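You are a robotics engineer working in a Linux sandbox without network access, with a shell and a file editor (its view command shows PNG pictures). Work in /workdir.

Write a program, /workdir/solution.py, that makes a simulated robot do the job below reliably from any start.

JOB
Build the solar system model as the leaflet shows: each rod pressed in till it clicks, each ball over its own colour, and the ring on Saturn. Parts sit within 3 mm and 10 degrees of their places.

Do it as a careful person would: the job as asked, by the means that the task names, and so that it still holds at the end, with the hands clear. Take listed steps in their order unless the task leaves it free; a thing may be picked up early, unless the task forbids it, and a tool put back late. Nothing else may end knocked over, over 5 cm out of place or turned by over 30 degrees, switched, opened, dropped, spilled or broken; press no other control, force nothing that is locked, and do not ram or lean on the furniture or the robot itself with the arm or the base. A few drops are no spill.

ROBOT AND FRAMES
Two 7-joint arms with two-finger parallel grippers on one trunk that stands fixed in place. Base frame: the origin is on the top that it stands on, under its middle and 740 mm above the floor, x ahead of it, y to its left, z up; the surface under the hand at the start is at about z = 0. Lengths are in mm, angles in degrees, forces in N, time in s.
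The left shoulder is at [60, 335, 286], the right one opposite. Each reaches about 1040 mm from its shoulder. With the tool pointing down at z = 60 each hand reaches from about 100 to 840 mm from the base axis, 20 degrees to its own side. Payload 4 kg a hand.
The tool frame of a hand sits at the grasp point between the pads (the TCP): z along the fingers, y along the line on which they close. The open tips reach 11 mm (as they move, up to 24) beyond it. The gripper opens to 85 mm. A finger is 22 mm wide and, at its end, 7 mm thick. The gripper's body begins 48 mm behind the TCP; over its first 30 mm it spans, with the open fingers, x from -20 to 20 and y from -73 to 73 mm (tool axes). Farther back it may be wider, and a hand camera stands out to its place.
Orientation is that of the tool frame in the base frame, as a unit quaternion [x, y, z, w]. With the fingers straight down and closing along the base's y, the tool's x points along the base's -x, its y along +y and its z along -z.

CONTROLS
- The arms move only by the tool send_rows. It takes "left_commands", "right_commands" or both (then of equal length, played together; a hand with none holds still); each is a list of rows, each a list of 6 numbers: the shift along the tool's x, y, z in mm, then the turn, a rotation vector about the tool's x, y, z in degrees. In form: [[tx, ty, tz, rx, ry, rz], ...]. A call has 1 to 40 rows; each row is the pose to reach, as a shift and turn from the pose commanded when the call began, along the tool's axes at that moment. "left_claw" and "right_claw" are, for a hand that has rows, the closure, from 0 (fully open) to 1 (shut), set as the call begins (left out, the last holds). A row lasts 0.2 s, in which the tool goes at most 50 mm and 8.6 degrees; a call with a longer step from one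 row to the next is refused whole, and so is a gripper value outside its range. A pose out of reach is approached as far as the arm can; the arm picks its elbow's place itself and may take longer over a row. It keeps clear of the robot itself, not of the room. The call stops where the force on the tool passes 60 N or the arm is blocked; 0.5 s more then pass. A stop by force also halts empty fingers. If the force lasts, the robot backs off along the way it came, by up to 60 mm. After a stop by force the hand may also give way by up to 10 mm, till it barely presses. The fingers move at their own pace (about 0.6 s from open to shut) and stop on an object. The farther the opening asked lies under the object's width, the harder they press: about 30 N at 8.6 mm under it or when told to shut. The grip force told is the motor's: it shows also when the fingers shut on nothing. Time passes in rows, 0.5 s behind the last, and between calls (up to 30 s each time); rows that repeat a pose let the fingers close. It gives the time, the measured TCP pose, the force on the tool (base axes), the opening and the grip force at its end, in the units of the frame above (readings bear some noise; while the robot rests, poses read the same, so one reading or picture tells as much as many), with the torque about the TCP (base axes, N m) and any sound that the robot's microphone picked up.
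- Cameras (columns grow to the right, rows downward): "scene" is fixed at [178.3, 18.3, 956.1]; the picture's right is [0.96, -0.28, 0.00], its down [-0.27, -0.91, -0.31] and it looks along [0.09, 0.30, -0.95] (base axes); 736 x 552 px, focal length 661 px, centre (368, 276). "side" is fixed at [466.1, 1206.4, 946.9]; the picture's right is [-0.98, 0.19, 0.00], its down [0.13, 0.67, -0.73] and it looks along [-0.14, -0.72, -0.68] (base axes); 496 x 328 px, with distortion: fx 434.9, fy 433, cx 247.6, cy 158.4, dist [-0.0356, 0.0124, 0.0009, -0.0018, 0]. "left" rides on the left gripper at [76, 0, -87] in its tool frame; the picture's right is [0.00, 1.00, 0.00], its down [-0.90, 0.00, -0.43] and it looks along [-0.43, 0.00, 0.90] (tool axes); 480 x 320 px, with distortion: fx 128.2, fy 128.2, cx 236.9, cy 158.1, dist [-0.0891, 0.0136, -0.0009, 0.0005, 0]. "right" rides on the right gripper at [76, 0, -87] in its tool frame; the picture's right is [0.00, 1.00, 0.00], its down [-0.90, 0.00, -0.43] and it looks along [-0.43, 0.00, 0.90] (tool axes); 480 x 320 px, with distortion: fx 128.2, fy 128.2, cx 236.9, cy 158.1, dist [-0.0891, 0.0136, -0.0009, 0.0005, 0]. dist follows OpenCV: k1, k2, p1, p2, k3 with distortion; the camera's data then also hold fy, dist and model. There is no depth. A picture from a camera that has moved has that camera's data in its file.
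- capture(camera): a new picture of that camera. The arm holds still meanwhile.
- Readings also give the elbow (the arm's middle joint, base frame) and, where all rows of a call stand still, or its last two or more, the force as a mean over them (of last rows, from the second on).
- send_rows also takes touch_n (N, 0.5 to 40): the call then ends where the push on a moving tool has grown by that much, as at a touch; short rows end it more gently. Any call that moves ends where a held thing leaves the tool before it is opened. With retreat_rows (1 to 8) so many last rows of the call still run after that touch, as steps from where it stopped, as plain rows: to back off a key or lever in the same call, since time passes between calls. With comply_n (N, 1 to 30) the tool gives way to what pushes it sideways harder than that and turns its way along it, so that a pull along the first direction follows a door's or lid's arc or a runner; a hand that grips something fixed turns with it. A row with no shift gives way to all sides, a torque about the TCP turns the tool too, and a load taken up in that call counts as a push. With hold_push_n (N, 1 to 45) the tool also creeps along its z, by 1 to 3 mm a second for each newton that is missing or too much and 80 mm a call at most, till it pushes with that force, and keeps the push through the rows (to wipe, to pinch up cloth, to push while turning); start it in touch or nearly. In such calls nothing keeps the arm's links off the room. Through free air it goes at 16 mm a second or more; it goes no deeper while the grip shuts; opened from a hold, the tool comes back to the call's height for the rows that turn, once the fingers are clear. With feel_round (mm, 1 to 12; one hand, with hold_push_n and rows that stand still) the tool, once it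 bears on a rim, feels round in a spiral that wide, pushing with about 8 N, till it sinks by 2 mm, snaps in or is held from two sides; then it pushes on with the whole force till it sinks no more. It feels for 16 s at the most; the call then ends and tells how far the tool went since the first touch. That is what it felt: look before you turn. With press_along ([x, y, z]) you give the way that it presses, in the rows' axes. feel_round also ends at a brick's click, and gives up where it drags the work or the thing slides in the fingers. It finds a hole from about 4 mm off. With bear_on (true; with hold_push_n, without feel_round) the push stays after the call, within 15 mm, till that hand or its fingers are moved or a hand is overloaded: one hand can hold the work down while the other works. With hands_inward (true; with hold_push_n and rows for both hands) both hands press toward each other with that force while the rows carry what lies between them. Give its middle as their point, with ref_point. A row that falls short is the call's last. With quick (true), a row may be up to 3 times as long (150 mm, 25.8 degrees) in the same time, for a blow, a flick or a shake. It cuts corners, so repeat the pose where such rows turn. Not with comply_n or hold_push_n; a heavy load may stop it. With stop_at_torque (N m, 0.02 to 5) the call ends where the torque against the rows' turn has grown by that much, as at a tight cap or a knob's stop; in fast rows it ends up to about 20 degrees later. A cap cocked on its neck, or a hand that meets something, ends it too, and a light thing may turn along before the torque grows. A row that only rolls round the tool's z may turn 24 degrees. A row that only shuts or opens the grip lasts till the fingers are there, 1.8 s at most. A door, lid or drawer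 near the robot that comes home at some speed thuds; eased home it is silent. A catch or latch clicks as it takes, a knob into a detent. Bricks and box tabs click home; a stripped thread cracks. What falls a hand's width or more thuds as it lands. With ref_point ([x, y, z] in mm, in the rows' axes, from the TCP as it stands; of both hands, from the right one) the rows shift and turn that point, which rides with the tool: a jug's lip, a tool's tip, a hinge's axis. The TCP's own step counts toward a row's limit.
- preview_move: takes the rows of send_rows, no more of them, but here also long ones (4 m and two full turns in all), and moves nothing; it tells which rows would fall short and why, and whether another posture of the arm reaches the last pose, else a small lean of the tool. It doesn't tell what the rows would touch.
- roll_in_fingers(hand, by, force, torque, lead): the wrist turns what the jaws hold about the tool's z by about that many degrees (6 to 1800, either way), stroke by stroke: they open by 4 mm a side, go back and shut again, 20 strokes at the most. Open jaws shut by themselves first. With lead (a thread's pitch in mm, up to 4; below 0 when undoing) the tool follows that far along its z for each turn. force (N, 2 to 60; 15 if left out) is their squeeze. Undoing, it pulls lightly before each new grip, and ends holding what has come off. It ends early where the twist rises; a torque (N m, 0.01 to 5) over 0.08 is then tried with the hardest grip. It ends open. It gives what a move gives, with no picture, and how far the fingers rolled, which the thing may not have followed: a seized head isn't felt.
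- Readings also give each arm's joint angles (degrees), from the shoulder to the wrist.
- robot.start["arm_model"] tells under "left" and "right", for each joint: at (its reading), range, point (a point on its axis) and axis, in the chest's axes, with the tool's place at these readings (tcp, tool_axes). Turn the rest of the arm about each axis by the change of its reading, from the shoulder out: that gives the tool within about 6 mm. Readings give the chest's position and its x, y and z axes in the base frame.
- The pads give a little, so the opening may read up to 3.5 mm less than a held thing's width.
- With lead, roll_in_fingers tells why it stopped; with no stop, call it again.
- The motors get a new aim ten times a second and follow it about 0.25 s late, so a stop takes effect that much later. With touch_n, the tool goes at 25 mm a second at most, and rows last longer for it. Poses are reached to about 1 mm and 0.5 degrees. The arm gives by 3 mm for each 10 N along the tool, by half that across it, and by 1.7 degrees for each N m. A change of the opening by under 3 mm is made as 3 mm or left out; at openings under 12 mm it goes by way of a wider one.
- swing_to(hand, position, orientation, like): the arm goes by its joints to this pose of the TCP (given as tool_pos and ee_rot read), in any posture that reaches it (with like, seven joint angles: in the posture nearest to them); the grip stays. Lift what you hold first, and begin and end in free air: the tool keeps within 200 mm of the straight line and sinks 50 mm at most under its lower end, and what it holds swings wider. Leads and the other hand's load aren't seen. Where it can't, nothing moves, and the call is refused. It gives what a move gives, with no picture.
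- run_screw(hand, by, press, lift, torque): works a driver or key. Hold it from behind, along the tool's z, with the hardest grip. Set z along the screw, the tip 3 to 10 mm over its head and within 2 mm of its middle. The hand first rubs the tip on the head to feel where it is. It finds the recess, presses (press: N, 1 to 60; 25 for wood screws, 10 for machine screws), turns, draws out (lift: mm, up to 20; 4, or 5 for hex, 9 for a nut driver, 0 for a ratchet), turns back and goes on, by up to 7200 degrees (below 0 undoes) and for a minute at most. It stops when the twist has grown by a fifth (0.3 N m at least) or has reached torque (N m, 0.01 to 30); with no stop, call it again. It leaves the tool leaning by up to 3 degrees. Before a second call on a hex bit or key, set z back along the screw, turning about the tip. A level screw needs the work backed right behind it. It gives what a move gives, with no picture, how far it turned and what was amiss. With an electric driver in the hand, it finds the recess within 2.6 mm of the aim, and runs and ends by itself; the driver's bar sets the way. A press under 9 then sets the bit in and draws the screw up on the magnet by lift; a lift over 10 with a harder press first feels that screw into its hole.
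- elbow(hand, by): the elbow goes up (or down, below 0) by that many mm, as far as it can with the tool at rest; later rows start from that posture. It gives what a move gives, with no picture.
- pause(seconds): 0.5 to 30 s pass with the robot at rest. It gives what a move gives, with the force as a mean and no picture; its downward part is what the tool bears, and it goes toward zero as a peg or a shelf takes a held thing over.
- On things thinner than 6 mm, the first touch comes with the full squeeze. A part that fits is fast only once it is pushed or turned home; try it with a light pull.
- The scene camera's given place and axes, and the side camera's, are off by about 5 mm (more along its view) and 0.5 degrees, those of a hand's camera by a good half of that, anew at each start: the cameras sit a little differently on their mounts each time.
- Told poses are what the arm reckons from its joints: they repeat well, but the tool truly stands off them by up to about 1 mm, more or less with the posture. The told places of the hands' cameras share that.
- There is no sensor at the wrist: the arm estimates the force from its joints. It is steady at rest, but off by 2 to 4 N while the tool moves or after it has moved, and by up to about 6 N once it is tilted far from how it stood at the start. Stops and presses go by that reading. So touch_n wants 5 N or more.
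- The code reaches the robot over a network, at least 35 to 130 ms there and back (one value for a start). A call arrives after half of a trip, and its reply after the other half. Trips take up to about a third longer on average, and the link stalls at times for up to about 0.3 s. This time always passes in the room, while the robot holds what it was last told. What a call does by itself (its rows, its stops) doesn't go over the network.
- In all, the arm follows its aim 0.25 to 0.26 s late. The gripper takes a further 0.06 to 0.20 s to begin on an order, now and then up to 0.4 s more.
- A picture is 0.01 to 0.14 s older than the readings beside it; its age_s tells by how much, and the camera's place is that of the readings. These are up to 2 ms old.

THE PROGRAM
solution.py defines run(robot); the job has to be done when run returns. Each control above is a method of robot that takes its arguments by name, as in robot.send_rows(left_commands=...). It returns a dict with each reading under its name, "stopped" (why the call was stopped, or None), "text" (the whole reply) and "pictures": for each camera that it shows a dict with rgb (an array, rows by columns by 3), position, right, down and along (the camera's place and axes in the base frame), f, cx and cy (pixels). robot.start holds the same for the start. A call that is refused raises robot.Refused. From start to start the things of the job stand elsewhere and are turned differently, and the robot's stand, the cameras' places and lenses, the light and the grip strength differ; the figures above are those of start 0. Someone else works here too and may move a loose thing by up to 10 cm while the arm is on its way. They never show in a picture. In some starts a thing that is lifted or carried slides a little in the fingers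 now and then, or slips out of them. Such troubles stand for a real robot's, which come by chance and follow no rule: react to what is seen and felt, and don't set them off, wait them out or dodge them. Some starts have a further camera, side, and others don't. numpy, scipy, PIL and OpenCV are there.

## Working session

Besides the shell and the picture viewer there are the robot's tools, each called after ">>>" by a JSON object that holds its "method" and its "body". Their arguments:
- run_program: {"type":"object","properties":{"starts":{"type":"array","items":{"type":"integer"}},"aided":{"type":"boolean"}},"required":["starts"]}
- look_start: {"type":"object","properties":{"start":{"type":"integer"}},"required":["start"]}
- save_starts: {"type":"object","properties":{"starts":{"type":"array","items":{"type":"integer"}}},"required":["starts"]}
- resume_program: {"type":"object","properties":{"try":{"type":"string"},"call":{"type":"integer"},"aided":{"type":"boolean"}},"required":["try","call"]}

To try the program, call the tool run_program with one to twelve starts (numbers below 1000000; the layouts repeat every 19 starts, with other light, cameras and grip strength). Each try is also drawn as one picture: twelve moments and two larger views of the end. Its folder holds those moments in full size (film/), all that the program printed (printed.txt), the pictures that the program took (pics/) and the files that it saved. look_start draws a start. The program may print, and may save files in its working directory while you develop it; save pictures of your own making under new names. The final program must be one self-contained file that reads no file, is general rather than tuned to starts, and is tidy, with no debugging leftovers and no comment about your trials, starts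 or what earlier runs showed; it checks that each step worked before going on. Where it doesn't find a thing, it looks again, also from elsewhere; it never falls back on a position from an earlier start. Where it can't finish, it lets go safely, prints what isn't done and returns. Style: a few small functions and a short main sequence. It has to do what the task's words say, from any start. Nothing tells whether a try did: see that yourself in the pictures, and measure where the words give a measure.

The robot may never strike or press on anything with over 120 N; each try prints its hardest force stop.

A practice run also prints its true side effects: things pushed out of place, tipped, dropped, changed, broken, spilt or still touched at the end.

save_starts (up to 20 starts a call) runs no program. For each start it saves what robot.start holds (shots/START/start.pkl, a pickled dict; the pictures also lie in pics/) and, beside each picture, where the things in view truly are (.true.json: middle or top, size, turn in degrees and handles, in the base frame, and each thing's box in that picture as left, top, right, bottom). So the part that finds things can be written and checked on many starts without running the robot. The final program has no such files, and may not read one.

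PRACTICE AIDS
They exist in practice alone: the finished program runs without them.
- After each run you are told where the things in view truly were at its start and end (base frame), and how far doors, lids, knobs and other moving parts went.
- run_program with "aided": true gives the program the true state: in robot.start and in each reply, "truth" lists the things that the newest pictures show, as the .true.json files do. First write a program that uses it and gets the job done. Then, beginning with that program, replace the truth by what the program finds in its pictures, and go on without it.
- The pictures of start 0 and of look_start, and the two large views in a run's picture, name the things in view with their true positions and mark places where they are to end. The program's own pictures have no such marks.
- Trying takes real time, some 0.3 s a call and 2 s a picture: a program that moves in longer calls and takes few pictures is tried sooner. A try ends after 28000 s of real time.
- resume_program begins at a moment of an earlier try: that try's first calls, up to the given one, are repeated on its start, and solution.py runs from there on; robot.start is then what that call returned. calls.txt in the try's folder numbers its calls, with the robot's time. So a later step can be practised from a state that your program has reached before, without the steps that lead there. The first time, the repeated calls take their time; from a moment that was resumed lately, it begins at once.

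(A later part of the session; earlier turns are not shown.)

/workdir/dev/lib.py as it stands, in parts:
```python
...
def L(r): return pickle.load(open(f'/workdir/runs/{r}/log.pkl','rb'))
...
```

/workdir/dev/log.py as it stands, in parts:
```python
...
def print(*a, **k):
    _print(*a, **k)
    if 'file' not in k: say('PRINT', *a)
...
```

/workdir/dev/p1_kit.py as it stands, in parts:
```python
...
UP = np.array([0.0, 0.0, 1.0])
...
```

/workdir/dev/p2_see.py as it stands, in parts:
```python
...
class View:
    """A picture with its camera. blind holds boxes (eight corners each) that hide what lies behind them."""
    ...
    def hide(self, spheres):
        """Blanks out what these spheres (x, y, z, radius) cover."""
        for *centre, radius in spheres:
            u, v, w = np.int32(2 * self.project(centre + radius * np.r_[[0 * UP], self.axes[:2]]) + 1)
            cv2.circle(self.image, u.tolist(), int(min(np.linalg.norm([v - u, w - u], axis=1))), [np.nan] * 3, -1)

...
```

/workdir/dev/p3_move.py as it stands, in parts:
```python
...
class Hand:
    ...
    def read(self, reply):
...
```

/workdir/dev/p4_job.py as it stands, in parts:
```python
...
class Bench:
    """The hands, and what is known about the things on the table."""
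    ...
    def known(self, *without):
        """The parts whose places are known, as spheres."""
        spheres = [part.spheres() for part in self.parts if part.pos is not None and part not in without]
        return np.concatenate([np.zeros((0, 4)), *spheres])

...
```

```bash
cd /workdir; cat dev/p4_job.py
```

```text
# ---------------------------------------------------------------- knowing where things are

LOOKOUTS = (("right", (140, 80, 260, 100, 10)), ("right", (290, 240, 280, 60, 15)),
            ("left", (420, 470, 280, 20, 0)), ("left", (330, 620, 280, 50, 0)))
TABLE_EDGES = np.array([(-0.707, 0.707, 0, 260), (0.707, 0.707, 0, 890), (0.707, -0.707, 0, 215)])


class Bench:
    """The hands, and what is known about the things on the table."""
    def __init__(self, robot):
        self.robot, self.hands = robot, {side: Hand(robot, side) for side in SHOULDERS}
        self.rods, self.balls, self.ring = [Rod(p) for p in PLANETS], [Ball(p) for p in PLANETS], Ring()
        self.parts = [*self.rods, *self.balls, self.ring]
        self.disc, self.rack, self.tray, self.stand = None, None, None, None
        self.scene_mount, self.first_view, self.felt = np.zeros(6), None, np.zeros((0, 4))

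    def goal(self, part):
        return placed(SOCKETS[part.planet], self.disc) + part.seat * UP

    def in_place(self, part):
        return part.pos is not None and part.upright and np.linalg.norm(part.pos - self.goal(part)) < 3

    def set_disc(self, pose):
        riding = [part for part in self.parts if self.disc is not None and self.in_place(part)]
        self.disc = np.r_[pose[:2], DISC_TOP, pose[3]]
        for part in riding:
            part.pos = self.goal(part)

    def boards(self):
        """The rack and the tray as far as they are known: pose, half sizes and top."""
        boards = (self.tray, TRAY_HALF, TRAY_TOP), (self.rack, RACK_HALF, RACK_TOP)
        return [board for board in boards if board[0] is not None]

    def floor(self, points):
        """The height of what lies under the points."""
        height = np.where(outside(points, [(*self.disc[:2], DISC_RADIUS)]), 0.0, DISC_TOP)
        for pose, half, top in self.boards():
            height[(np.abs(placed(points - pose[:3], [0, 0, 0, -pose[3]])[..., :2]) < half).all(-1)] = top
        return height

    def known(self, *without):
        """The parts whose places are known, as spheres."""
        spheres = [part.spheres() for part in self.parts if part.pos is not None and part not in without]
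        return np.concatenate([np.zeros((0, 4)), *spheres])

    def obstacles(self, *without):
        pegs = [] if self.tray is None else placed(PEGS, self.tray)
        pegs = [beads(peg, peg + (PEG_HEIGHT - 3) * UP, 3) for peg in pegs]
        return np.concatenate([ROBOT_BODY, self.felt, self.known(*without), *pegs])

    def raised(self, point):
        """As obstacles, those of the disc, the rack and the tray that are higher than the floor at the point."""
        rings = [radius * heading(np.arange(0, 360, 700 / radius)) for radius in np.arange(DISC_RADIUS - 8, 0, -20)]
        tops = [np.concatenate(rings) + self.disc[:3]]
        for pose, half, top in self.boards():
            x, y = np.meshgrid(*(np.linspace(8 - size, size - 8, 13) for size in half))
            tops.append(placed(np.c_[x.ravel(), y.ravel(), 0 * x.ravel()], pose) * [1, 1, 0] + top * UP)
        tops = np.concatenate(tops)
        return np.insert(tops[tops[:, 2] > self.floor(point[None]) + 3] - 8 * UP, 3, 8, 1)

    def places(self, part, area, step):
        """Where in the area the part's middle could be: resting on something, and not where another thing is."""
        taken = [(*other.pos[:2], 0.4 * (other.width + part.width))
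                 for other in self.parts if other.pos is not None and other is not part and other.upright]
        stand = [] if self.stand is None else [(*self.stand[:2], RING_INNER)]
        cells = grid(area, 0, step).reshape(-1, 3)
        cells = cells[outside(cells, taken + part.ruled_out + ([] if part is self.ring else stand))]
        cells[:, 2] = np.max([self.floor(cells + point) - point[2] for point in part.underside()], 0)
        if part is self.ring:
            cells[~outside(cells, stand) | (not stand), 2] = STAND_TOP + part.foot
        elif isinstance(part, Rod) and part.upright and self.rack is not None:
            holes = np.c_[placed(RACK_HOLES, self.rack)[:, :2], np.full(len(RACK_HOLES), 20)]
            cells[~outside(cells, holes), 2] = RACK_FLOOR + part.foot
        return cells

    def park(self, *hands):
        for hand in hands:
            hand.travel(np.array(PARKING[hand.side], float), self.obstacles())

    def use(self, hand):
        """Takes the other hand out of this one's way."""
        self.park(*(other for other in self.hands.values() if other is not hand))
        return hand

    def overviews(self):
        """Views of the table: from the fixed camera, then from the hands at several places."""
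        self.park(*self.hands.values())
        yield View(self.robot.capture(camera="scene")["pictures"]["scene"], self.scene_mount)
        for side, pose in LOOKOUTS:
            self.use(self.hands[side]).travel(np.array(pose, float), self.obstacles())
            yield self.hands[side].look()


def disc_in(view, guess=None):
    """The disc's pose in this view, near the guess or else anywhere; None if it does not show."""
    pose = None if guess is None else fit_disc(view, guess, trusted=True)
    return fit_disc(view, spot_disc(view)) if pose is None else pose


def find_disc(bench):
    for view in bench.overviews():
        pose = disc_in(view, bench.disc)
        if pose is not None:
            return bench.set_disc(pose)
    raise Setback("the disc is nowhere to be seen")


def spot(bench, views, part, area, step, earlier=None):
    """Notes the likeliest place in the area, and the likeliest attitude, for the part; gives their score."""
    on_the_model = bench.goal(part) + np.arange(0, 1 if isinstance(part, Rod) else part.entry, 4)[:, None] * UP
    options = [(0.0, None, UP)]
    for part.axis in part.attitudes(part.pos is not None):
        cells = np.r_[bench.places(part, area, step), on_the_model if part.strayed and part.upright else on_the_model[:0]]
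        new = np.ones(len(cells)) if earlier is None else novelty(views[0], earlier, part.body(cells, earlier.eye)).mean(1)
        cells, new = cells[new > 0.3], new[new > 0.3]
        if len(cells):
            score = new * np.mean([likeness(view, part, cells) for view in views], 0)
            options.append((score.max(), cells[score.argmax()], part.axis))
    score, part.pos, part.axis = max(options, key=lambda option: option[0])
    return score


def find_parts(bench, view):
    """Notes the rack, the tray and the parts that show in this view and have no known place yet."""
    busy = [(*bench.disc[:2], DISC_RADIUS)]
    if bench.rack is None:
        bench.rack = spot_holder(view, bench.rods, RACK_HOLES, RACK_FLOOR, busy)
        for rod, hole in zip(bench.rods, [] if bench.rack is None else placed(RACK_HOLES, bench.rack)):
            rod.pos = hole + rod.foot * UP
    if bench.tray is None:
        bench.tray = spot_holder(view, bench.balls, PEGS, TRAY_TOP, busy)
    for ball, peg in zip(bench.balls, [] if bench.tray is None else placed(PEGS, bench.tray)):
        if ball.pos is None and spot(bench, [view], ball, around(peg, 42), 1.5) < 0.33:
            ball.pos = None
    if bench.ring.pos is None:
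        if spot(bench, [view], bench.ring, WORK_AREA, 2.5) < 0.5:
            bench.ring.pos = None
        bench.stand = bench.ring.pos


def survey(bench):
    """Finds all things anew."""
    for count, view in enumerate(bench.overviews()):
        if count == 0:
            bench.first_view, bench.rack, bench.tray, bench.stand = view, None, None, None
            for part in bench.parts:
                part.pos = None
        find_parts(bench, view)
        if all(part.pos is not None for part in bench.parts):
            break
    bench.first_view.hide(bench.known())


def search(bench, part):
    """Looks for a part that is no longer where it was."""
    part.strayed, part.axis = True, UP
    for count, view in enumerate(bench.overviews()):
        view.hide(bench.known(part))
        if spot(bench, [view], part, WORK_AREA, 3, None if count else bench.first_view) > 0.33:
            return
        part.pos = None
    part.ruled_out = []
    raise Setback("it is nowhere to be seen")


def look_around(bench, hand, poses, spheres):
    """Views from five of the poses that differ as much as can be."""
    chosen, axes = [0], tool_axes(poses)
    while len(chosen) < min(5, len(poses)):
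        chosen.append(np.linalg.norm(axes[:, None] - axes[chosen], axis=(2, 3)).min(1).argmax())
    for pose in sorted(poses[chosen], key=lambda p: hand.joints(p[None])[0, 6]) if len(poses) else []:
        bench.use(hand).travel(pose, spheres)
        yield hand.look()


def calibrate_hand(bench, hand):
    """Looks at the disc from several sides to learn how the hand's camera truly sits."""
    poses, spheres, hand.mount = poses_at(bench.disc[:3], [5, 0, 135], range(-20, 41, 10)), bench.obstacles(), np.zeros(6)
    views = list(look_around(bench, hand, poses[hand.rate(poses, hand.opening, spheres, 45, [0]) < 0.8], spheres))
    discs = [fit_disc(view, spot_disc(view, around(bench.disc, 130))) for view in views]
    seen = [(view, disc) for view, disc in zip(views, discs) if disc is not None]
    if len(seen) < 3:
        raise Setback(f"the {hand.side} camera does not see the disc")
    hand.mount, disc, disagreement = calibrate(*zip(*seen))
    if disagreement > 4:
        raise Setback("the disc moved while it was measured")
    bench.set_disc(disc)


def align_overview(bench):
    """Corrects the fixed camera's place by the disc as the hands have measured it."""
    view = next(bench.overviews())
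    seen = disc_in(view)
    if seen is not None:
        on_top = view.eye + (seen[:3] - view.eye) * (DISC_TOP - view.eye[2]) / (seen[2] - view.eye[2])
        if np.linalg.norm(bench.disc[:3] - on_top) < 25:
            bench.scene_mount[:3] += view.axes @ (bench.disc[:3] - on_top)


def get_ready(bench):
    find_disc(bench)
    survey(bench)
    for hand in bench.hands.values():
        calibrate_hand(bench, hand)
    align_overview(bench)
    survey(bench)


# ---------------------------------------------------------------- handling the parts

LOWEST_TILT, HIGHEST_TILT = -38, 52


def open_for(part):
    return min(max(part.width + 14, 28), FULL_OPENING)


def hold_for(part, room, *tilts):
    """Where the pads are to meet the part, whose middle is room above the floor: as deep as these tilts allow."""
    sin, cos = np.sin(np.radians(tilts)), np.cos(np.radians(tilts))
    aside = -6 * sin.mean(0)
    depth = np.minimum(((room - 1.3 - 11 * abs(sin) - aside * sin) / cos).min(0), 14)
    return np.stack([aside, 0 * aside, tip(part.width) - depth], -1), depth


def best_pose(hand, poses, opening, spheres):
    cost = hand.rate(poses, opening, spheres)
    return poses[cost.argmin()], cost.min()


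def plan_direct(bench, part, hands):
    """The hand and the pose that suit both taking the upright part and setting it in its place; None if there is none."""
    near, best = np.r_[bench.obstacles(part), bench.raised(part.pos)], (8.0, None)
    far = bench.obstacles(*(other for other in bench.parts if other.planet == part.planet))
    for rank, tilt in enumerate(part.tilts if part.upright else ()):
        hold, depth = hold_for(part, part.pos[2] - bench.floor(part.pos[None])[0], tilt)
        above, cost = part.handle * UP, 0.15 * rank + max(1 - depth, 0)
        for hand in hands:
            if cost < best[0]:
                grasp, taking = best_pose(hand, poses_at(part.pos + above, hold, [tilt]), open_for(part), near)
                setting = best_pose(hand, poses_at(bench.goal(part) + above, hold, [tilt]), open_for(part), far)[1]
                best = min(best, (cost + taking + setting, (hand, grasp, None)), key=lambda option: option[0])
    return best[1]


def plan_turn(bench, part, hands):
    """The hand, the pose, and the tilt for setting down, that bring a part as near to upright as can be."""
    lying = isinstance(part, Rod) and not part.upright
    yaws = bearing(part.axis) + np.array([0, 180]) if lying else YAWS
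    poses = poses_at(part.pos, np.zeros(3), np.arange(LOWEST_TILT, HIGHEST_TILT + 1, 6), yaws)
    axis, tilts = part.axis @ tool_axes(poses), poses[:, 4]
    ends = -np.sign(axis[:, 2:]) if lying else 1
    final = righting_tilt(ends * axis).clip(LOWEST_TILT, HIGHEST_TILT)
    lean = np.degrees(np.arccos((ends * axis * heading(final - 90)[:, [0, 2, 1]]).sum(1).clip(-1, 1)))
    if lying:
        final, lean = np.where(lean < 1, final, tilts), np.where(lean < 1, 0, 90)
    hold, depth = hold_for(part, part.pos[2] - bench.floor(part.pos[None])[0], tilts, *([] if lying else [final]))
    poses[:, :3] += part.handle * ends * part.axis - np.einsum("nij,nj->ni", tool_axes(poses), hold)
    near = np.r_[bench.obstacles(part), bench.raised(part.pos)]
    cost = np.array([hand.rate(poses, open_for(part), near, 10) for hand in hands])
    cost += lean / 20 + (np.abs(tilts) + np.abs(final)) / 150 + (0 if lying else np.maximum(4.5 - depth, 0))
    which, best = np.unravel_index(cost.argmin(), cost.shape)
    if cost.min() > 25:
        raise Setback("no hand can get at it")
    return hands[which], poses[best], final[best]


def plan_grasp(bench, part, hands):
    return plan_direct(bench, part, hands) or plan_turn(bench, part, hands)


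def locate(bench, part, views):
    """Notes the part's exact place from close views."""
    expected = part.pos
    if not views:
        raise Setback("the hand cannot get a look at it")
    score = spot(bench, views, part, around(expected, 16), 1.5)
    if score < 0.25 or fit_part(views, part, [3, 3, 2 if part.strayed else 0.3]) < 0.3:
        part.pos = None
        part.ruled_out.append((*expected[:2], 12))
        raise Setback("it is not where it was")


def measure(bench, hand, part, grasp):
    """Looks at the part from the left, from the right and from straight on."""
    views, spheres, axes = [], np.r_[bench.obstacles(), bench.raised(part.pos)], tool_axes(grasp)
    for side in (-1, 1, 0):
        sights = [(16 - 0.3 * back, side * aside, 70 + back) for back in (0, 25, 50, 80) for aside in (70, 45)]
        poses = np.array([np.r_[part.pos - axes @ sight, grasp[3:]] for sight in sights])
        cost = hand.rate(poses, hand.opening, spheres, 25, [0]) + np.arange(len(poses)) * 0.05
        if cost.min() < 3 or not (side or views):
            hand.travel(poses[cost.argmin()], spheres)
            views.append(hand.look())
    locate(bench, part, views)


def find_hole(bench, ball):
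    """Looks at a ball that has strayed from all sides, to learn how it lies. A hole that shows nowhere is underneath."""
    spheres = np.r_[bench.obstacles(), bench.raised(ball.pos)]
    poses = np.concatenate([poses_at(ball.pos, [0, 0, back], (-36, -24, -10, 10, 30)) for back in (60, 90, 130)])
    hand, free = max(((hand, hand.rate(poses, hand.opening, spheres, 20, [0]) < 1.5) for hand in bench.hands.values()),
                     key=lambda option: option[1].sum())
    views, others = list(look_around(bench, hand, poses[free], spheres)), bench.known(ball)
    for view in views:
        view.hide(others[np.linalg.norm(others[:, :3] - view.eye, axis=1) < np.linalg.norm(ball.pos - view.eye)])
    locate(bench, ball, views)
    way, darkness = spot_hole(views, ball)
    ball.axis = -way if darkness > 0.3 else ball.axis if ball.axis[2] > 0.5 else UP


def take(bench, hand, part, grasp):
    hand.travel(grasp + 45 * RISE, np.r_[bench.obstacles(), bench.raised(part.pos)])
    hand.push(grasp[:3] + 4 * UP - hand.pose[:3], step=4, touch_n=8)
    if hand.stopped:
        tips = [(0, side * (hand.opening / 2 + 4), tip(hand.opening) + 4) for side in (-1, 1)]
        bench.felt = np.r_[bench.felt[-2:], np.insert(hand.pos + tips @ hand.axes.T, 3, 3, 1)]
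        raise Setback("the fingers met something on the way down")
    hand.move(grasp, step=2)
    hand.grip(0)
    if not 0.75 * part.width < hand.opening < part.width + 2:
        raise Setback("the fingers did not close on it")
    if isinstance(part, Rod) and part.axis @ hand.axes[:, 2] > 0:
        part.axis = -part.axis
    hand.load = Load(part, hand.pos, hand.axes)
    part.pos, part.axis, part.strayed, part.ruled_out, bench.felt = None, UP, True, [], bench.felt[:0]
    hand.move(hand.pose + 30 * RISE, step=10)


def carry(bench, hand, part):
    """Brings the held part over its place, as the hand's camera sees that; gives the pose that would seat it."""
    for _ in range(4):
        goal, load = bench.goal(part), hand.load
        others = bench.obstacles(*(other for other in bench.parts if other.planet == part.planet))
        seat, cost = best_pose(hand, poses_at(goal, load.middle, [load.tilt]), open_for(part), others)
        if cost > 8:
            raise Setback("its place is out of reach")
        bench.use(hand).travel(seat + (part.entry + 40) * RISE, bench.obstacles())
        view = hand.look()
        disc = disc_in(view, bench.disc)
        find_disc(bench) if disc is None else bench.set_disc(disc)
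        shift = bench.goal(part) - goal
        if disc is not None and np.linalg.norm(shift) < 5:
            return seat + np.r_[shift - (0 if isinstance(part, Rod) else slide(view, hand)), 0, 0]
    raise Setback("the disc is not in view")


def slide(view, hand):
    """How far to the side the held part is seen from where it is thought to be."""
    part = copy.copy(hand.load.part)
    part.pos = expected = hand.pos + hand.axes @ hand.load.middle
    return (fit_part([view], part, [2, 2, 1]) > 0.4) * (part.pos - expected) * [1, 1, 0]


def next_try(part, misses):
    """Where the hole most likely is, given the places (x, y, height) at which the part was stopped."""
    holes = grid(around(np.zeros(2), 8), 0, 0.2).reshape(-1, 3)[:, :2]
    away = np.linalg.norm(holes[:, None] - misses[:, :2], axis=-1)
    tops = misses[:, 2] + np.maximum(part.funnel - away, 0)
    top = np.median(tops, 1)
    cost = 1.5 * np.log1p(((tops - top[:, None]) / 0.35) ** 2).sum(1) + np.log1p(((top - part.entry) / 0.6) ** 2)
    cost += 2 * np.log1p((holes ** 2).sum(1) / 1.5 ** 2) + 3 * np.exp(-(away / part.capture) ** 4).sum(1)
    return holes[cost.argmin()]


def lower_in(hand, part, seat):
    """Lowers the part till it touches; where that is too early, tries again a little to one side."""
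    misses, above = np.zeros((0, 3)), part.entry + 4
    hand.push(seat[:3] + above * UP - hand.pose[:3], step=4, touch_n=6)
    if hand.stopped:
        above = hand.pos[2] - seat[2] + 5
    for _ in range(14):
        aim = seat[:3] + np.r_[next_try(part, misses) if len(misses) else (0, 0), above]
        if len(misses) or hand.stopped:
            hand.push((aim[2] - hand.pose[2]) * UP, step=4)
            hand.move(aim, step=8)
        hand.push(-(above + 4) * UP, touch_n=5.5)
        if hand.stopped and 3 < hand.pos[2] - seat[2] < part.entry - 3.5:
            hand.push((seat[2] - 1 - hand.pose[2]) * UP, touch_n=9)
        if hand.pos[2] - seat[2] < part.entry / 2:
            return True
        misses = np.r_[misses, [hand.pos - seat[:3]]]
        above = max(misses[:, 2].max(), part.entry) + 3
    hand.push(40 * UP, step=8)
    return False


def press_home(bench, hand, rod):
    """Presses on the rod's top with shut fingers, harder step by step, till it clicks."""
    top, spheres = bench.goal(rod) + rod.foot * UP, bench.obstacles(rod)
    poses = poses_at(top, [0, 0, tip(0)], (0, -5, -10, -15, -20, -25))
    cost = hand.rate(poses, 0, spheres, lifts=[-15, 0, 20]) + np.abs(poses[:, 4]) / 15
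    cost += np.linalg.norm(tool_axes(poses) - hand.axes, axis=(1, 2)) / 5
    pose = poses[cost.argmin()]
    hand.move(hand.pose + max(pose[2] + 14 - hand.pose[2], 0) * RISE, step=15)
    hand.grip(0)
    hand.travel(pose + 10 * RISE, spheres)
    idle, fingers = hand.force[2], hand.axes[:, 2]
    down = unit(-UP - fingers[2] * fingers)
    hand.push(-10 * UP, step=2)
    for _ in range(12):
        if hand.clicked or hand.stopped or hand.force[2] - idle > 50 or hand.pos[2] < pose[2] - 8:
            break
        hand.push(2.5 * down, step=1.3)
    home = hand.clicked or (hand.force[2] - idle > 50 and abs(hand.pos[2] - pose[2]) < 2)
    hand.push(pose[:3] + 12 * UP - hand.pose[:3], step=6)
    if not home:
        raise Setback("it did not click")


def confirm(bench, hand, part):
    """Backs off and looks whether the part sits at its place."""
    hand.move(hand.pose + 45 * RISE, step=15)
    if fit_part([hand.look()], part, [0.7, 0.7, 3]) < 0.3 or not bench.in_place(part):
        part.pos = bench.goal(part)
        raise Setback("it does not seem to sit right")


def put_down(bench, hand, tilt):
    """Sets what the hand holds down at this tilt, where the table is free for the hand to lean both ways."""
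    load, part = hand.load, hand.load.part
    spheres = np.r_[bench.obstacles(), bench.raised(np.zeros(3))]
    part.axis = tool_axes(np.array([0, 0, 0, 0, tilt])) @ load.axis
    spots = grid(around(bench.disc, 240), -min(point[2] for point in part.underside()), 40).reshape(-1, 3)
    spots = spots[(spots @ TABLE_EDGES[:, :3].T < TABLE_EDGES[:, 3] - 60).all(1) & (bench.floor(spots) == 0)
                  & outside(spots, spheres[:, [0, 1, 3]] + [0, 0, 40])]
    poses, low, high = (np.concatenate([poses_at(spot, load.middle, [each], YAWS[::2]) for spot in spots])
                        for each in (tilt, LOWEST_TILT, HIGHEST_TILT))
    cost = hand.rate(poses, open_for(part), spheres, lifts=[0, 40])
    easy = cost < cost.min() + 2
    cost[easy] += sum(hand.rate(each[easy], open_for(part), spheres, lifts=[0]).clip(0, 4) for each in (low, high)) / 4
    if cost.min() > 8:
        raise Setback("there is no room to set it down")
    bench.use(hand).travel(poses[cost.argmin()] + 25 * RISE, spheres)
    hand.push(-14 * UP, step=4, touch_n=6)
    if not hand.stopped:
        hand.push(-20 * UP, step=1, touch_n=5)
    part.pos, part.axis = hand.pos + hand.axes @ load.middle, hand.axes @ load.axis
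    part.axis = UP if part.upright else part.axis
    hand.grip(open_for(part))
    hand.move(hand.pose + 45 * RISE, step=10)


def let_go(bench):
    """Leaves both hands empty and clear of everything."""
    for hand in bench.hands.values():
        if hand.pos[2] < 200:
            if not hand.load:
                hand.grip(hand.opening + 8)
            hand.move(hand.pose + 45 * RISE, step=10)
        if hand.load:
            put_down(bench, hand, hand.load.tilt if LOWEST_TILT <= hand.load.tilt <= HIGHEST_TILT else hand.pose[4])
    bench.park(*bench.hands.values())


def approach(bench, part):
    """Finds and measures the part, and stands it up where it has fallen; gives the hand and the pose to take it in."""
    for _ in range(6):
        if part.pos is None:
            find_disc(bench)
            search(bench, part)
        if isinstance(part, Ball) and part.strayed and not bench.in_place(part):
            find_hole(bench, part)
        hand, grasp, _ = plan_grasp(bench, part, list(bench.hands.values()))
        bench.use(hand).grip(open_for(part))
        measure(bench, hand, part, grasp)
        _, grasp, tilt = plan_grasp(bench, part, [hand])
        if tilt is None or bench.in_place(part):
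            return hand, grasp
        take(bench, hand, part, grasp)
        put_down(bench, hand, tilt)
    raise Setback("it does not stay upright")


def install(bench, part):
    hand, grasp = approach(bench, part)
    if not bench.in_place(part):
        take(bench, hand, part, grasp)
        if not lower_in(hand, part, carry(bench, hand, part)):
            turned_over = LOWEST_TILT if hand.load.tilt > 7 else HIGHEST_TILT
            put_down(bench, hand, turned_over if isinstance(part, Ball) else hand.load.tilt)
            raise Setback("it does not go in")
        hand.grip(open_for(part))
        part.pos = bench.goal(part)
        if not isinstance(part, Rod):
            confirm(bench, hand, part)
    if isinstance(part, Rod):
        press_home(bench, hand, part)
    part.done = True


def insist(bench, name, step, *arguments, attempts=10):
    """Does a step, and begins it anew after a setback; tells whether it worked in the end."""
    for attempt in range(attempts):
        try:
            if attempt:
                let_go(bench)
            step(bench, *arguments)
            return True
        except Setback as setback:
            print(f"{name}: {setback}")
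    return False


def run(robot):
    bench = Bench(robot)
    if insist(bench, "getting ready", get_ready):
        for part in bench.parts:
            if not insist(bench, part.name, install, part):
                break
    insist(bench, "clearing the hands", let_go)
    missing = [part.name for part in bench.parts if not part.done]
    print("Not done: " + ", ".join(missing) if missing else "The model is built.")
```

```bash
cd /workdir; cat dev/log.py; echo ------; cat dev/lib.py; echo ------; cat dev/x_drop.py; echo -----; cat dev/t_scene.py; ls runs/017_start6 | head -20
```

```text
# ======================= development logging (not part of the final program)
import pickle, time, traceback, functools
np.set_printoptions(precision=1, suppress=True, linewidth=200)
DEV = dict(t=0, truth=None, n=0, views=[], bench=None, part=None, calls=0, score=0, stage=None)
_out = open('trace.txt', 'w')
def say(*a): print(f"[{DEV['calls']} {DEV['t']:.0f}]", *a, flush=True, file=_out)
_print = print
def print(*a, **k):
    _print(*a, **k)
    if 'file' not in k: say('PRINT', *a)
def true_of(part, near=None):
    T = DEV['truth'] or []
    key = 'planet ring' if part.name == 'ring' else {'white': 'short rod', 'grey': 'medium rod', 'black': 'long rod'}[part.name.split()[0]] if isinstance(part, Rod) else part.name
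    c = [t for t in T if t['name'] == key]
    near = part.pos if near is None else near
    if not c or near is None: return None
    t = min(c, key=lambda t: np.linalg.norm(np.array(t['centre']) - near))
    return (np.array(t['centre']) - near, t['tilt']) if np.linalg.norm(np.array(t['centre']) - near) < 40 or not isinstance(part, Rod) else None
def record(cam, h=None):
    b = DEV['bench']
    DEV['views'].append(dict(call=DEV['calls'], hand=cam, pos=h and h.pos, R=h and h.axes, opening=h and h.opening, mount=(h.mount if h else b.scene_mount).copy(), pic=DEV['pic'], truth=DEV['truth'],
        part=DEV['part'] and DEV['part'].name, stage=DEV.get('stage'), disc=b.disc, rack=b.rack, tray=b.tray, stand=b.stand, hold=h and h.load and (h.load.middle, h.load.tilt), parts={p.name: (p.pos, p.axis, p.done) for p in b.parts}, mounts={k: x.mount.copy() for k, x in b.hands.items()}, scene_mount=b.scene_mount.copy()))
class Spy:
    def __init__(s, robot): s.r = robot; s.start = robot.start; s.Refused = robot.Refused
    def __getattr__(s, name):
        def call(**kw):
            r = getattr(s.r, name)(**kw); DEV['calls'] += 1
            DEV['t'] = r.get('t', DEV['t'])
            if name == 'capture':
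                DEV['truth'] = r.get('truth'); DEV['pic'] = r['pictures'][kw['camera']]
                if kw['camera'] == 'scene': record('scene')
            extra = [l for l in r['text'].split('\n') if l and not l.startswith(('left_', 'right_', 'chest', 't:', 'left joints', 'right joints', 'truth', 'stops so far')) and 'force on the tool changed' not in l]
            if extra and name != 'capture': say('   !', ' | '.join(e[:160] for e in extra))
            return r
        return call
def wrap(owner, name, after, before=None):
    f = owner[name] if isinstance(owner, dict) else getattr(owner, name)
    def g(*a, **k):
        if before: before(*a, **k)
        r = f(*a, **k); after(r, *a, **k); return r
    owner.__setitem__(name, g) if isinstance(owner, dict) else setattr(owner, name, g)
G = globals()
nop = lambda *a, **k: None
wrap(Hand, 'look', lambda v, h: record(h.side, h))
wrap(Bench, '__init__', lambda r, b, *a: DEV.update(bench=b))
def stage(name): return lambda *a, **k: DEV.update(stage=name)
wrap(G, 'calibrate', lambda r, *a: say('calib', np.round(r[0], 2).tolist(), r[1], f'{r[2]:.2f}', len(a[0])))
wrap(G, 'spot', lambda r, b, v, p, *a, **k: (DEV.update(score=r), DEV['stage'] == 'search' and say(f'   search {r:.2f}', p.pos, p.axis.round(2).tolist(), true_of(p))))
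wrap(G, 'fit_part', lambda r, v, p, *a: say(f'   fit {len(v)}v score {DEV["score"]:.2f} sup {r:.2f}', p.pos, '' if p.upright else p.axis.round(2).tolist(), 'moved', p.pos - DEV['rough'], 'true', true_of(p)), lambda v, p, *a: DEV.update(rough=p.pos.copy()))
wrap(G, 'fit_disc', lambda r, v, rough, *a, **k: DEV.get('stage') in ('carry', 'install') and say('   disc', None if r is None else (r[:4] - rough[:4]).round(1)))
wrap(G, 'get_ready', lambda r, b: say('ready', b.scene_mount[:3], {p.name[:3]: true_of(p) and true_of(p)[0][:2].round().tolist() for p in b.parts[8:]}))
wrap(G, 'install', nop, lambda b, p: (DEV.update(part=p, stage='install'), say('==', p.name)))
wrap(G, 'spot_hole', lambda r, v, p: say(f'   hole {len(v)}v dark {r[1]:.2f} tilt {np.degrees(np.arccos(-r[0][2])):.0f}', (-r[0]).round(2).tolist(), 'believed', p.axis.round(2).tolist(), 'true', true_of(p)))
wrap(G, 'plan_turn', lambda r, *a: say('   turn', r[0].side, r[1], r[2].round()))
wrap(G, 'put_down', lambda r, b, h, t: say('   put', h.pose, DEV['part'].pos, DEV['part'].axis.round(2).tolist()))
for _n in ('find_hole', 'measure', 'search', 'confirm', 'let_go', 'put_down'): wrap(G, _n, nop, stage(_n))
wrap(G, 'take', lambda r, b, h, *a: say('   took', h.side, h.pose, 'open', h.opening, 'hold', h.load.middle, f'{h.load.tilt:.1f}'), stage('take'))
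wrap(G, 'carry', lambda r, *a: say('   seat', r), stage('carry'))
def _push(r, h, shift, *a, **k):
    if DEV.get('stage') == 'lower' and 'touch_n' in k and (h.stopped or k.get('step') != 4):
        d = h.pos - DEV['seat'][:3]; DEV['hops'].append(f"({d[0]:.1f},{d[1]:.1f}){d[2]:.1f}{'' if h.stopped else 'n'}")
    if DEV.get('stage') == 'press': DEV['hops'].append(f"{h.pos[2] - DEV['seat'][2]:.1f}/{h.force[2]:.0f}")
wrap(Hand, 'push', _push)
wrap(G, 'lower_in', nop, lambda h, p, s, *a: DEV.update(stage='lower', hops=[], seat=s))
_li = lower_in
def lower_in(*a):
    try: return _li(*a)
    finally: say('   hops', *DEV['hops']); DEV['stage'] = 'after'
_ph = press_home
def press_home(b, h, rod):
    DEV.update(stage='press', hops=[], seat=b.goal(rod) + (rod.foot + tip(0)) * UP)
    try: return _ph(b, h, rod)
    finally: say('   press', h.pose[3:], *DEV['hops']); DEV['stage'] = 'after'
_run = run
def run(robot):
    t0 = time.time()
    try: _run(Spy(robot))
    except Exception: print(traceback.format_exc())
    finally:
        pickle.dump(DEV['views'], open('log.pkl', 'wb')); print('end', f'{time.time() - t0:.0f} s real, cpu {time.process_time():.0f}')
------
import sys,pickle,json,glob,time,os
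exec(''.join(open(f'/workdir/dev/{f}.py').read() for f in ('p1_kit','p2_see','p3_move','p4_job')))
np.set_printoptions(precision=1,suppress=True,linewidth=200)
def log(run): return pickle.load(open(glob.glob(f'/workdir/runs/{run:03d}_*/log.pkl')[0],'rb'))
def mk(l,blind=True):
    return View(l['pic'],l['mount'],l['pos']+corners(hand_boxes(l['opening'])[:5])@l['R'].T if blind else ())
def truth(l,name): return [t for t in l['truth'] or [] if t['name']==name]
def crop(l,centre,half=30,scale=7,pts=(),text=''):
    v=mk(l,False); c=np.int32(v.project(np.array(centre,float))); im=np.array(l['pic']['rgb'])[...,:3]
    im=cv2.copyMakeBorder(im,300,300,300,300,cv2.BORDER_CONSTANT); x,y=np.clip(c,-200,600)+300
    im=cv2.resize(im[y-half:y+half,x-half:x+half],None,fx=scale,fy=scale,interpolation=cv2.INTER_CUBIC)
    for P,col in zip(pts,[(255,0,0),(0,255,0),(0,128,255)]):
        for u in (v.project(P)-c+half+.5)*scale: cv2.circle(im,tuple(np.int32(u).tolist()),1,col,-1)
    cv2.putText(im,text or str(l['call']),(3,14),0,.5,(255,0,255),1)
    return im
def sheet(ims,cols,path='/workdir/tmp/m1.png'):
    ims=list(ims); ims+=[np.zeros_like(ims[0])]*(-len(ims)%cols)
    cv2.imwrite(path,np.vstack([np.hstack(ims[i:i+cols]) for i in range(0,len(ims),cols)])[...,::-1])
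def L(r): return pickle.load(open(f'/workdir/runs/{r}/log.pkl','rb'))
class R0: start=pickle.load(open('/workdir/shots/0/start.pkl','rb'))
def bench_at(l):
    b=Bench(R0); b.disc,b.rack,b.tray,b.stand=l['disc'],l['rack'],l['tray'],l['stand']
    for p in b.parts: p.pos,p.axis,p.done=l['parts'][p.name]
    return b,next((p for p in b.parts if p.name==l['part']),None)
def mk(l,blind=True):
    return View(l['pic'],l['mount'],l['pos']+corners(hand_boxes(l['opening'])[:5])@l['R'].T if blind and l['hand']!='scene' else ())
------

def _run(robot):
    bench = Bench(robot)
    get_ready(bench)
    rng = np.random.default_rng(1)
    for part, frac in [(bench.balls[k], f) for k, f in ((0, .7), (2, .9), (3, .5), (5, 1), (4, .3), (6, .6), (1, .8), (8, .9))] + [(bench.rods[k], f) for k, f in ((0, .5), (3, .7), (6, .9), (1, .3), (7, .4))] + [(bench.ring, .4)]:
        try:
            DEV['part'] = part
            hand, grasp = plan_grasp(bench, part, bench.hands.values())
            bench.use(hand).grip(open_for(part))
            measure(bench, hand, part, grasp)
            take(bench, hand, part, plan_grasp(bench, part, [hand])[1])
            start, goal = hand.pos + hand.axes @ hand.load.middle, bench.goal(part)
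            at = start + frac * (goal - start); at[2] = goal[2] + part.entry + 40
            way = unit((goal - start) * [1, 1, 0])
            pose = best_pose(hand, poses_at(at - 40 * way, hand.load.middle, [hand.load.tilt]), 60, bench.obstacles())[0]
            hand.travel(pose, bench.obstacles())
            hand.load = None
            hand.push(80 * way, step=21, **{f'{hand.side}_claw': 0.0})
            robot.pause(seconds=2.5)
            robot.capture(camera='scene')
            say('DROP', part.name, at, 'true', true_of(part, at), [(t['name'], t['centre'], t['tilt']) for t in DEV['truth'] if t['tilt']])
        except Setback as e: print(part.name, e); let_go(bench)
    for view in bench.overviews(): pass
    say(DEV['truth'])
-----
import sys,pickle,json,glob,time
exec(open('dev/final.py').read())
SC=[];_s=spot;_b=best_pattern
def spot(*a): r=_s(*a); SC.append(round(float(r),2)); return r
def best_pattern(*a): r=_b(*a); SC.append(round(float(r[1]),2)); return r
np.set_printoptions(precision=1,suppress=True,linewidth=200)
for i in (map(int,sys.argv[1:]) if sys.argv[1:] else range(19)):
    s=pickle.load(open(f'shots/{i}/start.pkl','rb')); T={t['name']:t for f in glob.glob(f'shots/{i}/pics/*.true.json') for t in json.load(open(f))['things']}
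    class R: start=s
    b=Bench(R); v=View(s['pictures']['scene']); t0=time.time()
    b.set_disc(disc_in(v)); off=b.disc[:2]-T['orbit disc']['centre'][:2]
    find_parts(b,v); out=f"{i} {off} rack {None if b.rack is None else b.rack[:2]-[452.5,544.4]-off}"
    for p in b.parts[9:]:
        e=np.nan if p.pos is None else np.linalg.norm(p.pos[:2]-T['planet ring' if p.name=='ring' else p.name]['centre'][:2]-off)
        out+='' if e<6 else f' {p.name}!{e:.0f}'
    t1=time.time()
    try:
        out+=f' tray {b.tray[:2]-off-[106,148]} {b.tray[3]} {b.rack[3]}'
        for p in b.parts:
            h,g,_=plan_direct(b,p,list(b.hands.values())); p.done=True; p.pos=b.goal(p)
    except Exception as e: out+=f' FAIL {e!r}'
    print(out,SC,f'{t1-t0:.1f} {time.time()-t1:.1f}',flush=True); SC.clear()
calls.txt
film
film.png
log.pkl
pics
printed.txt
solution.py
trace.txt
```

View /workdir/start0/pics/000_scene.png

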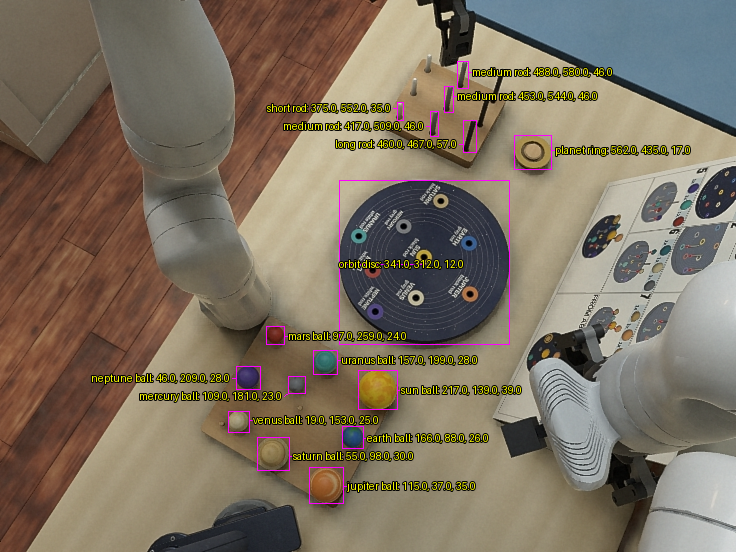

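```bash
cd /workdir; cat runs/017_start6/trace.txt | cut -c1-330 | tail -60; tail -25 runs/017_start6/calls.txt | cut -c1-200; ls runs/017_start6/pics | grep scene | head -40; python3 - <<'E'
exec(open('dev/lib.py').read())
l=L('017_start6'); print(len(l), l[-1].keys()); print([(x['call'],x['hand']) for x in l][:20])
E
```

```text
[14 58] calib [1.08, 2.23, -0.51, -0.03, -0.12, -0.2] [311.6 364.   24.  220.4] 1.52 5
[25 94] calib [-0.18, 1.15, 1.17, 0.21, 0.2, 0.06] [312.7 364.6  24.  220.6] 0.46 5
[28 103] ready [ 4.9  9.8 -1. ] {'bla': None, 'nep': [0.0, -2.0], 'ura': [0.0, -3.0], 'mar': [-0.0, -2.0], 'ear': [-0.0, -4.0], 'ven': [-0.0, -3.0], 'mer': [-0.0, -4.0], 'sat': [-5.0, -5.0], 'jup': [-2.0, -3.0], 'sun': [-2.0, -3.0], 'rin': [2.0, 2.0]}
[34 130]    fit 2v score 0.83 sup 0.99 [ 47.7 210.6  27.6]  moved [-1.7 -2.5  0.3] true (array([-1.7, -1.6,  0.4]), 0)
[39 138]    took left [ 45.3 208.7  69.  217.5 -30. ] open 32.0 hold [ 2.9  0.  11.5] -29.9
[42 145]    ! heard: thud
[44 148] DROP neptune ball [170.4 271.9 122.4] true (array([-53.4, -36.9, -93.4]), 74) [('neptune ball', [117.0, 235.0, 29.0], 74)]
[55 168]    fit 3v score 0.89 sup 0.98 [ 81.1 235.8  23.9]  moved [0.3 0.3 0.3] true (array([-0.1, -0.8,  0.1]), 0)
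[57 173] PRINT mars ball the fingers met something on the way down
[70 198]    fit 3v score 0.83 sup 0.99 [165.6  88.8  26.3]  moved [0.5 1.9 0.5] true (array([ 0.4, -0.8, -0.3]), 0)
[77 208]    took right [168.6  90.   69.3 202.5  25. ] open 29.6 hold [-2.2 -0.  13.2] 25.0
[81 221]    ! heard: thud
[83 224] DROP earth ball [274.8 230.1 142.7] true (array([-113.8,  149.9, -128.7]), 154) [('earth ball', [161.0, 380.0, 14.0], 154), ('neptune ball', [120.0, 231.0, 29.0], 74)]
[88 236]    fit 2v score 0.77 sup 0.98 [115.  170.5  22.2]  moved [-0.5 -0.5 -0.2] true (array([ 1. , -0.5,  0.8]), 0)
[93 245]    took right [120.2 174.5  69.6 217.5  30. ] open 23.6 hold [-2.8  0.  18.5] 30.0
[96 256]    ! heard: thud
[98 259] DROP mercury ball [294.1 419.6 139.4] true (array([  26.9,  -17.6, -104.4]), 139) [('mercury ball', [321.0, 402.0, 35.0], 139), ('earth ball', [161.0, 380.0, 14.0], 154), ('neptune ball', [120.0, 231.0, 29.0], 74)]
[105 277]    fit 2v score 0.59 sup 0.93 [ 11.6 176.3  25. ]  moved [-1.9 -0.9  0.4] true (array([-0.6, -1.3, -0. ]), 0)
[110 286]    took left [  7.8 173.4  69.3 217.5 -30. ] open 27.2 hold [ 2.7  0.  14.4] -29.8
[116 296] DROP venus ball [ 93.8 215.2 141.6] true (array([ -99.8, -156.2, -128.6]), 154) [('mercury ball', [321.0, 402.0, 35.0], 139), ('venus ball', [-6.0, 59.0, 13.0], 154), ('earth ball', [161.0, 380.0, 14.0], 154), ('neptune ball', [186.0, 280.0, 16.0], 154)]
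[122 314]    fit 2v score 0.39 sup 0.57 [53.3 96.1 28.9]  moved [-0.8 -0.  -0.1] true (array([1.7, 1.9, 1.1]), 0)
[128 324]    took right [ 54.7  97.1  67.8 217.5  30. ] open 43.2 hold [-2.9 -0.   8.6] 29.9
[132 336]    ! heard: thud
[134 339] DROP saturn ball [237.4 307.3 168. ] true (array([ -17.4,  -24.3, -126. ]), 0) [('mercury ball', [321.0, 402.0, 35.0], 139), ('venus ball', [-6.0, 59.0, 13.0], 154), ('earth ball', [161.0, 380.0, 14.0], 154), ('neptune ball', [186.0, 280.0, 16.0], 154)]
[144 352]    fit 3v score 0.91 sup 0.99 [156.8 200.   28.5]  moved [-0.6 -0.9  0.6] true (array([ 0.2, -0. , -0.5]), 0)
[151 363]    took right [159.1 199.1  68.9 157.5  30. ] open 33.2 hold [-2.6 -0.  10.3] 30.0
[157 374] DROP uranus ball [210.4 375.  122.9] true (array([  9.6, -14. , -81.9]), 43) [('mercury ball', [321.0, 402.0, 35.0], 139), ('venus ball', [-6.0, 59.0, 13.0], 154), ('earth ball', [161.0, 380.0, 14.0], 154), ('uranus ball', [220.0, 361.0, 41.0], 43), ('neptune ball', [186.0, 280.0, 16.0], 154)]
[166 385]    fit 3v score 0.91 sup 0.96 [216.6 139.9  38.3]  moved [ 0.6 -0.9 -0. ] true (array([ 0.4, -0.9,  0.7]), 0)
[172 394]    took right [217.4 139.7  75.4 165.   35. ] open 53.2 hold [-3.8 -0.   6.6] 35.1
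[175 402]    ! heard: thud
[177 405] DROP sun ball [303.1 342.2 177.3] true (array([ -10.1,  -25.2, -126.3]), 0) [('mercury ball', [321.0, 402.0, 35.0], 139), ('venus ball', [-6.0, 59.0, 13.0], 154), ('earth ball', [161.0, 380.0, 14.0], 154), ('uranus ball', [220.0, 361.0, 41.0], 43), ('neptune ball', [186.0, 280.0, 16.0], 154)]
[185 417]    fit 3v score 0.47 sup 0.84 [373.9 550.4  35. ]  moved [ 0.  -0.3 -0. ] true (array([1.1, 1.6, 0. ]), 0)
[191 426]    took left [375.  554.2  92.3  75.  -20. ] open 8.0 hold [ 6.   0.  26.9] -20.1
[196 434] DROP white rod of neptune [298.4 424.   93. ] true None [('mercury ball', [321.0, 402.0, 35.0], 139), ('venus ball', [-6.0, 59.0, 13.0], 154), ('earth ball', [161.0, 380.0, 14.0], 154), ('uranus ball', [220.0, 361.0, 41.0], 43), ('neptune ball', [186.0, 280.0, 16.0], 154)]
[207 446]    fit 3v score 0.80 sup 0.98 [415.5 508.1  46. ]  moved [ 0.2 -0.5 -0. ] true (array([1.5, 0.9, 0. ]), 0)
[213 456]    took left [415.5 508.1 100.6   0.    0. ] open 8.0 hold [-0.1  0.  24.5] -0.1
[218 464] DROP grey rod of earth [393.6 412.7 104. ] true None [('mercury ball', [321.0, 402.0, 35.0], 139), ('venus ball', [-6.0, 59.0, 13.0], 154), ('earth ball', [161.0, 380.0, 14.0], 154), ('uranus ball', [220.0, 361.0, 41.0], 43), ('neptune ball', [186.0, 280.0, 16.0], 154)]
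[229 475]    fit 3v score 0.85 sup 0.97 [458.1 465.9  57. ]  moved [ 0.  -0.7  0. ] true (array([ 1.9,  1.1, -0. ]), 0)
[236 485]    took left [458.1 465.9 115.6  15.    0. ] open 8.0 hold [ 0.2  0.  29.4] 0.1
[241 492] DROP black rod of saturn [369.6 450.1 115. ] true None [('mercury ball', [321.0, 402.0, 35.0], 139), ('venus ball', [-6.0, 59.0, 13.0], 154), ('earth ball', [161.0, 380.0, 14.0], 154), ('uranus ball', [220.0, 361.0, 41.0], 43), ('neptune ball', [186.0, 280.0, 16.0], 154), ('long rod', [379.0, 483.0, 28.0], 90), ('mediu
[249 502]    fit 3v score 0.62 sup 0.87 [409.2 586.   35. ]  moved [ 0.5  1.  -0. ] true None
[255 511]    took left [409.9 588.5  91.9  75.  -14. ] open 8.0 hold [ 4.2 -0.  27.2] -13.9
[259 518] DROP white rod of uranus [353.7 536.1  93. ] true None [('mercury ball', [321.0, 402.0, 35.0], 139), ('venus ball', [-6.0, 59.0, 13.0], 154), ('earth ball', [161.0, 380.0, 14.0], 154), ('uranus ball', [220.0, 361.0, 41.0], 43), ('neptune ball', [186.0, 280.0, 16.0], 154), ('long rod', [379.0, 483.0, 28.0], 90), ('mediu
[270 529]    fit 3v score 0.87 sup 0.99 [493.3 501.2  57. ]  moved [0.5 0.2 0. ] true None
[277 540]    took left [493.3 501.2 115.6  22.5   0. ] open 8.0 hold [-0.3  0.  28.4] 0.0
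[281 546] DROP black rod of jupiter [441.7 418.4 115. ] true None [('mercury ball', [321.0, 402.0, 35.0], 139), ('venus ball', [-6.0, 59.0, 13.0], 154), ('earth ball', [161.0, 380.0, 14.0], 154), ('uranus ball', [220.0, 361.0, 41.0], 43), ('neptune ball', [186.0, 280.0, 16.0], 154), ('long rod', [379.0, 483.0, 28.0], 90)]
[290 555]    fit 3v score 0.84 sup 0.99 [558.3 438.4  16.1]  moved [ 0.3  0.4 -0.4] true (array([1.7, 0.6, 0.9]), 0)
[297 566]    took left [558.3 438.4  52.1  15.    8. ] open 57.2 hold [-0.9 -0.   6.5] 8.0
[302 574] DROP ring [479.3 442.4 166. ] true (array([  33.7,   -1.4, -156. ]), 15) [('mercury ball', [321.0, 402.0, 35.0], 139), ('venus ball', [-6.0, 59.0, 13.0], 154), ('earth ball', [161.0, 380.0, 14.0], 154), ('uranus ball', [220.0, 361.0, 41.0], 43), ('neptune ball', [186.0, 280.0, 16.0], 154), ('planet ring', [513.0, 441.0
[313 589] [{'name': 'orbit disc', 'centre': [313.0, 364.0, 12.0], 'size': [256.0, 256.0, 24.0], 'yaw': -140.0, 'tilt': 0, 'foot_top_z': [0.0, 24.0]}, {'name': 'sun ball', 'centre': [293.0, 317.0, 51.0], 'size': [54.0, 54.0, 53.0], 'yaw': 142.0, 'tilt': 0, 'foot_top_z': [24.0, 77.0]}, {'name': 'mercury ball', 'centre': [321.0, 40
[313 589] PRINT end 678 s real, cpu 49
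289 555.3 s send_rows
290 555.4 s capture
291 556.6 s send_rows
292 557.6 s swing_to
293 558.8 s send_rows
294 562.3 s send_rows
295 563.4 s send_rows
296 565.2 s send_rows
297 566.5 s send_rows
298 567.8 s send_rows
299 569.1 s swing_to
300 570.5 s send_rows
301 573.5 s pause
302 573.6 s capture
303 576.6 s swing_to
304 576.6 s capture
305 578.7 s swing_to
306 578.8 s capture
307 581.5 s swing_to
308 581.5 s capture
309 584.2 s swing_to
310 586.5 s swing_to
311 586.5 s capture
312 588.7 s swing_to
313 588.7 s capture
000_scene.json
000_scene.png
005_scene.json
005_scene.png
006_scene.json
006_scene.png
037_scene.json
037_scene.png
038_scene.json
038_scene.png
058_scene.json
058_scene.png
103_scene.json
103_scene.png
120_scene.json
120_scene.png
140_scene.json
140_scene.png
160_scene.json
160_scene.png
184_scene.json
184_scene.png
205_scene.json
205_scene.png
225_scene.json
225_scene.png
248_scene.json
248_scene.png
272_scene.json
272_scene.png
290_scene.json
290_scene.png
313_scene.json
313_scene.png
334_scene.json
334_scene.png
336_scene.json
336_scene.png
70 dict_keys(['call', 'hand', 'pos', 'R', 'opening', 'mount', 'pic', 'truth', 'part', 'stage', 'disc', 'rack', 'tray', 'stand', 'hold', 'parts'])
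[(3, 'scene'), (4, 'scene'), (6, 'left'), (8, 'left'), (10, 'left'), (12, 'left'), (14, 'left'), (17, 'right'), (19, 'right'), (21, 'right'), (23, 'right'), (25, 'right'), (27, 'scene'), (28, 'scene'), (32, 'left'), (34, 'left'), (44, 'scene'), (49, 'right'), (52, 'right'), (55, 'right')]
```

```bash
cd /workdir; cat > dev/resume.py <<'E'
# usage: resume.py RUN CALL [names of parts to do, in order] -> dev/x_res.py
import sys, base64
exec(open('/workdir/dev/lib.py').read())
run, call, order = sys.argv[1], int(sys.argv[2]), sys.argv[3:]
ls = [l for l in L(run) if l['call'] <= call]; last = ls[-1]
first = [l for l in ls if l['hand'] == 'scene' and l['part'] is None][-1]
after = next(l for l in ls if l['part'])
mounts = last.get('mounts') or {h: next((l['mount'] for l in ls[::-1] if l['hand'] == h), np.zeros(6)) for h in ('left', 'right')}
def pp(v): return (v[0], v[1], v[2]) if len(v) == 3 else (v[0], UP, v[1])
pic = dict(first['pic']); png = base64.b64encode(cv2.imencode('.png', np.array(pic.pop('rgb')))[1]).decode()
def lit(x):
    if isinstance(x, np.ndarray): return f'np.array({x.tolist()})'
    if isinstance(x, dict): return '{' + ', '.join(f'{k!r}: {lit(v)}' for k, v in x.items()) + '}'
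    if isinstance(x, (tuple, list)): return '[' + ', '.join(map(lit, x)) + ']'
    return repr(x.item() if isinstance(x, np.generic) else x)
S = dict(disc=last['disc'], rack=last['rack'], tray=last['tray'], stand=last['stand'], scene_mount=first['mount'], mounts=mounts, pic=pic,
         parts={k: pp(v) for k, v in last['parts'].items()}, first={k: pp(v) for k, v in after['parts'].items()})
open('/workdir/dev/x_res.py', 'w').write(f'''
S = {lit(S)}
PNG = {png!r}
def restore(robot):
    import base64
    b = Bench(robot)
    b.disc, b.rack, b.tray, b.stand, b.scene_mount = (S[k] for k in ('disc', 'rack', 'tray', 'stand', 'scene_mount'))
    for k, h in b.hands.items(): h.mount = S['mounts'][k]
    b.first_view = View(dict(S['pic'], rgb=cv2.imdecode(np.frombuffer(base64.b64decode(PNG), np.uint8), cv2.IMREAD_UNCHANGED)), b.scene_mount)
    for p in b.parts: p.pos, p.axis, p.done = S['first'][p.name]
    b.first_view.hide(b.known())
    for p in b.parts: p.pos, p.axis, p.done = S['parts'][p.name]
    DEV['calls'] = 0
    return b
''')
print({k: (v[0] if v[0] is None else v[0].round().tolist(), v[2]) for k, v in S['parts'].items()})
E
python3 dev/resume.py 017_start6 313; ls -la dev/x_res.py; cp runs/017_start6/pics/336_scene.png tmp/m1.png
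```

```text
{'white rod of neptune': (None, False), 'white rod of uranus': (None, False), 'white rod of mars': ([447.0, 620.0, 35.0], False), 'grey rod of earth': (None, False), 'grey rod of venus': ([452.0, 542.0, 46.0], False), 'grey rod of mercury': ([489.0, 577.0, 46.0], False), 'black rod of saturn': (None, False), 'black rod of jupiter': (None, False), 'black rod of sun': ([530.0, 533.0, 57.0], False), 'neptune ball': (None, False), 'uranus ball': (None, False), 'mars ball': ([81.0, 236.0, 24.0], False), 'earth ball': (None, False), 'venus ball': (None, False), 'mercury ball': (None, False), 'saturn ball': (None, False), 'jupiter ball': ([117.0, 40.0, 34.0], False), 'sun ball': (None, False), 'ring': (None, False)}
-rw-r--r-- 1 agent agent 761942 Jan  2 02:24 dev/x_res.py
```

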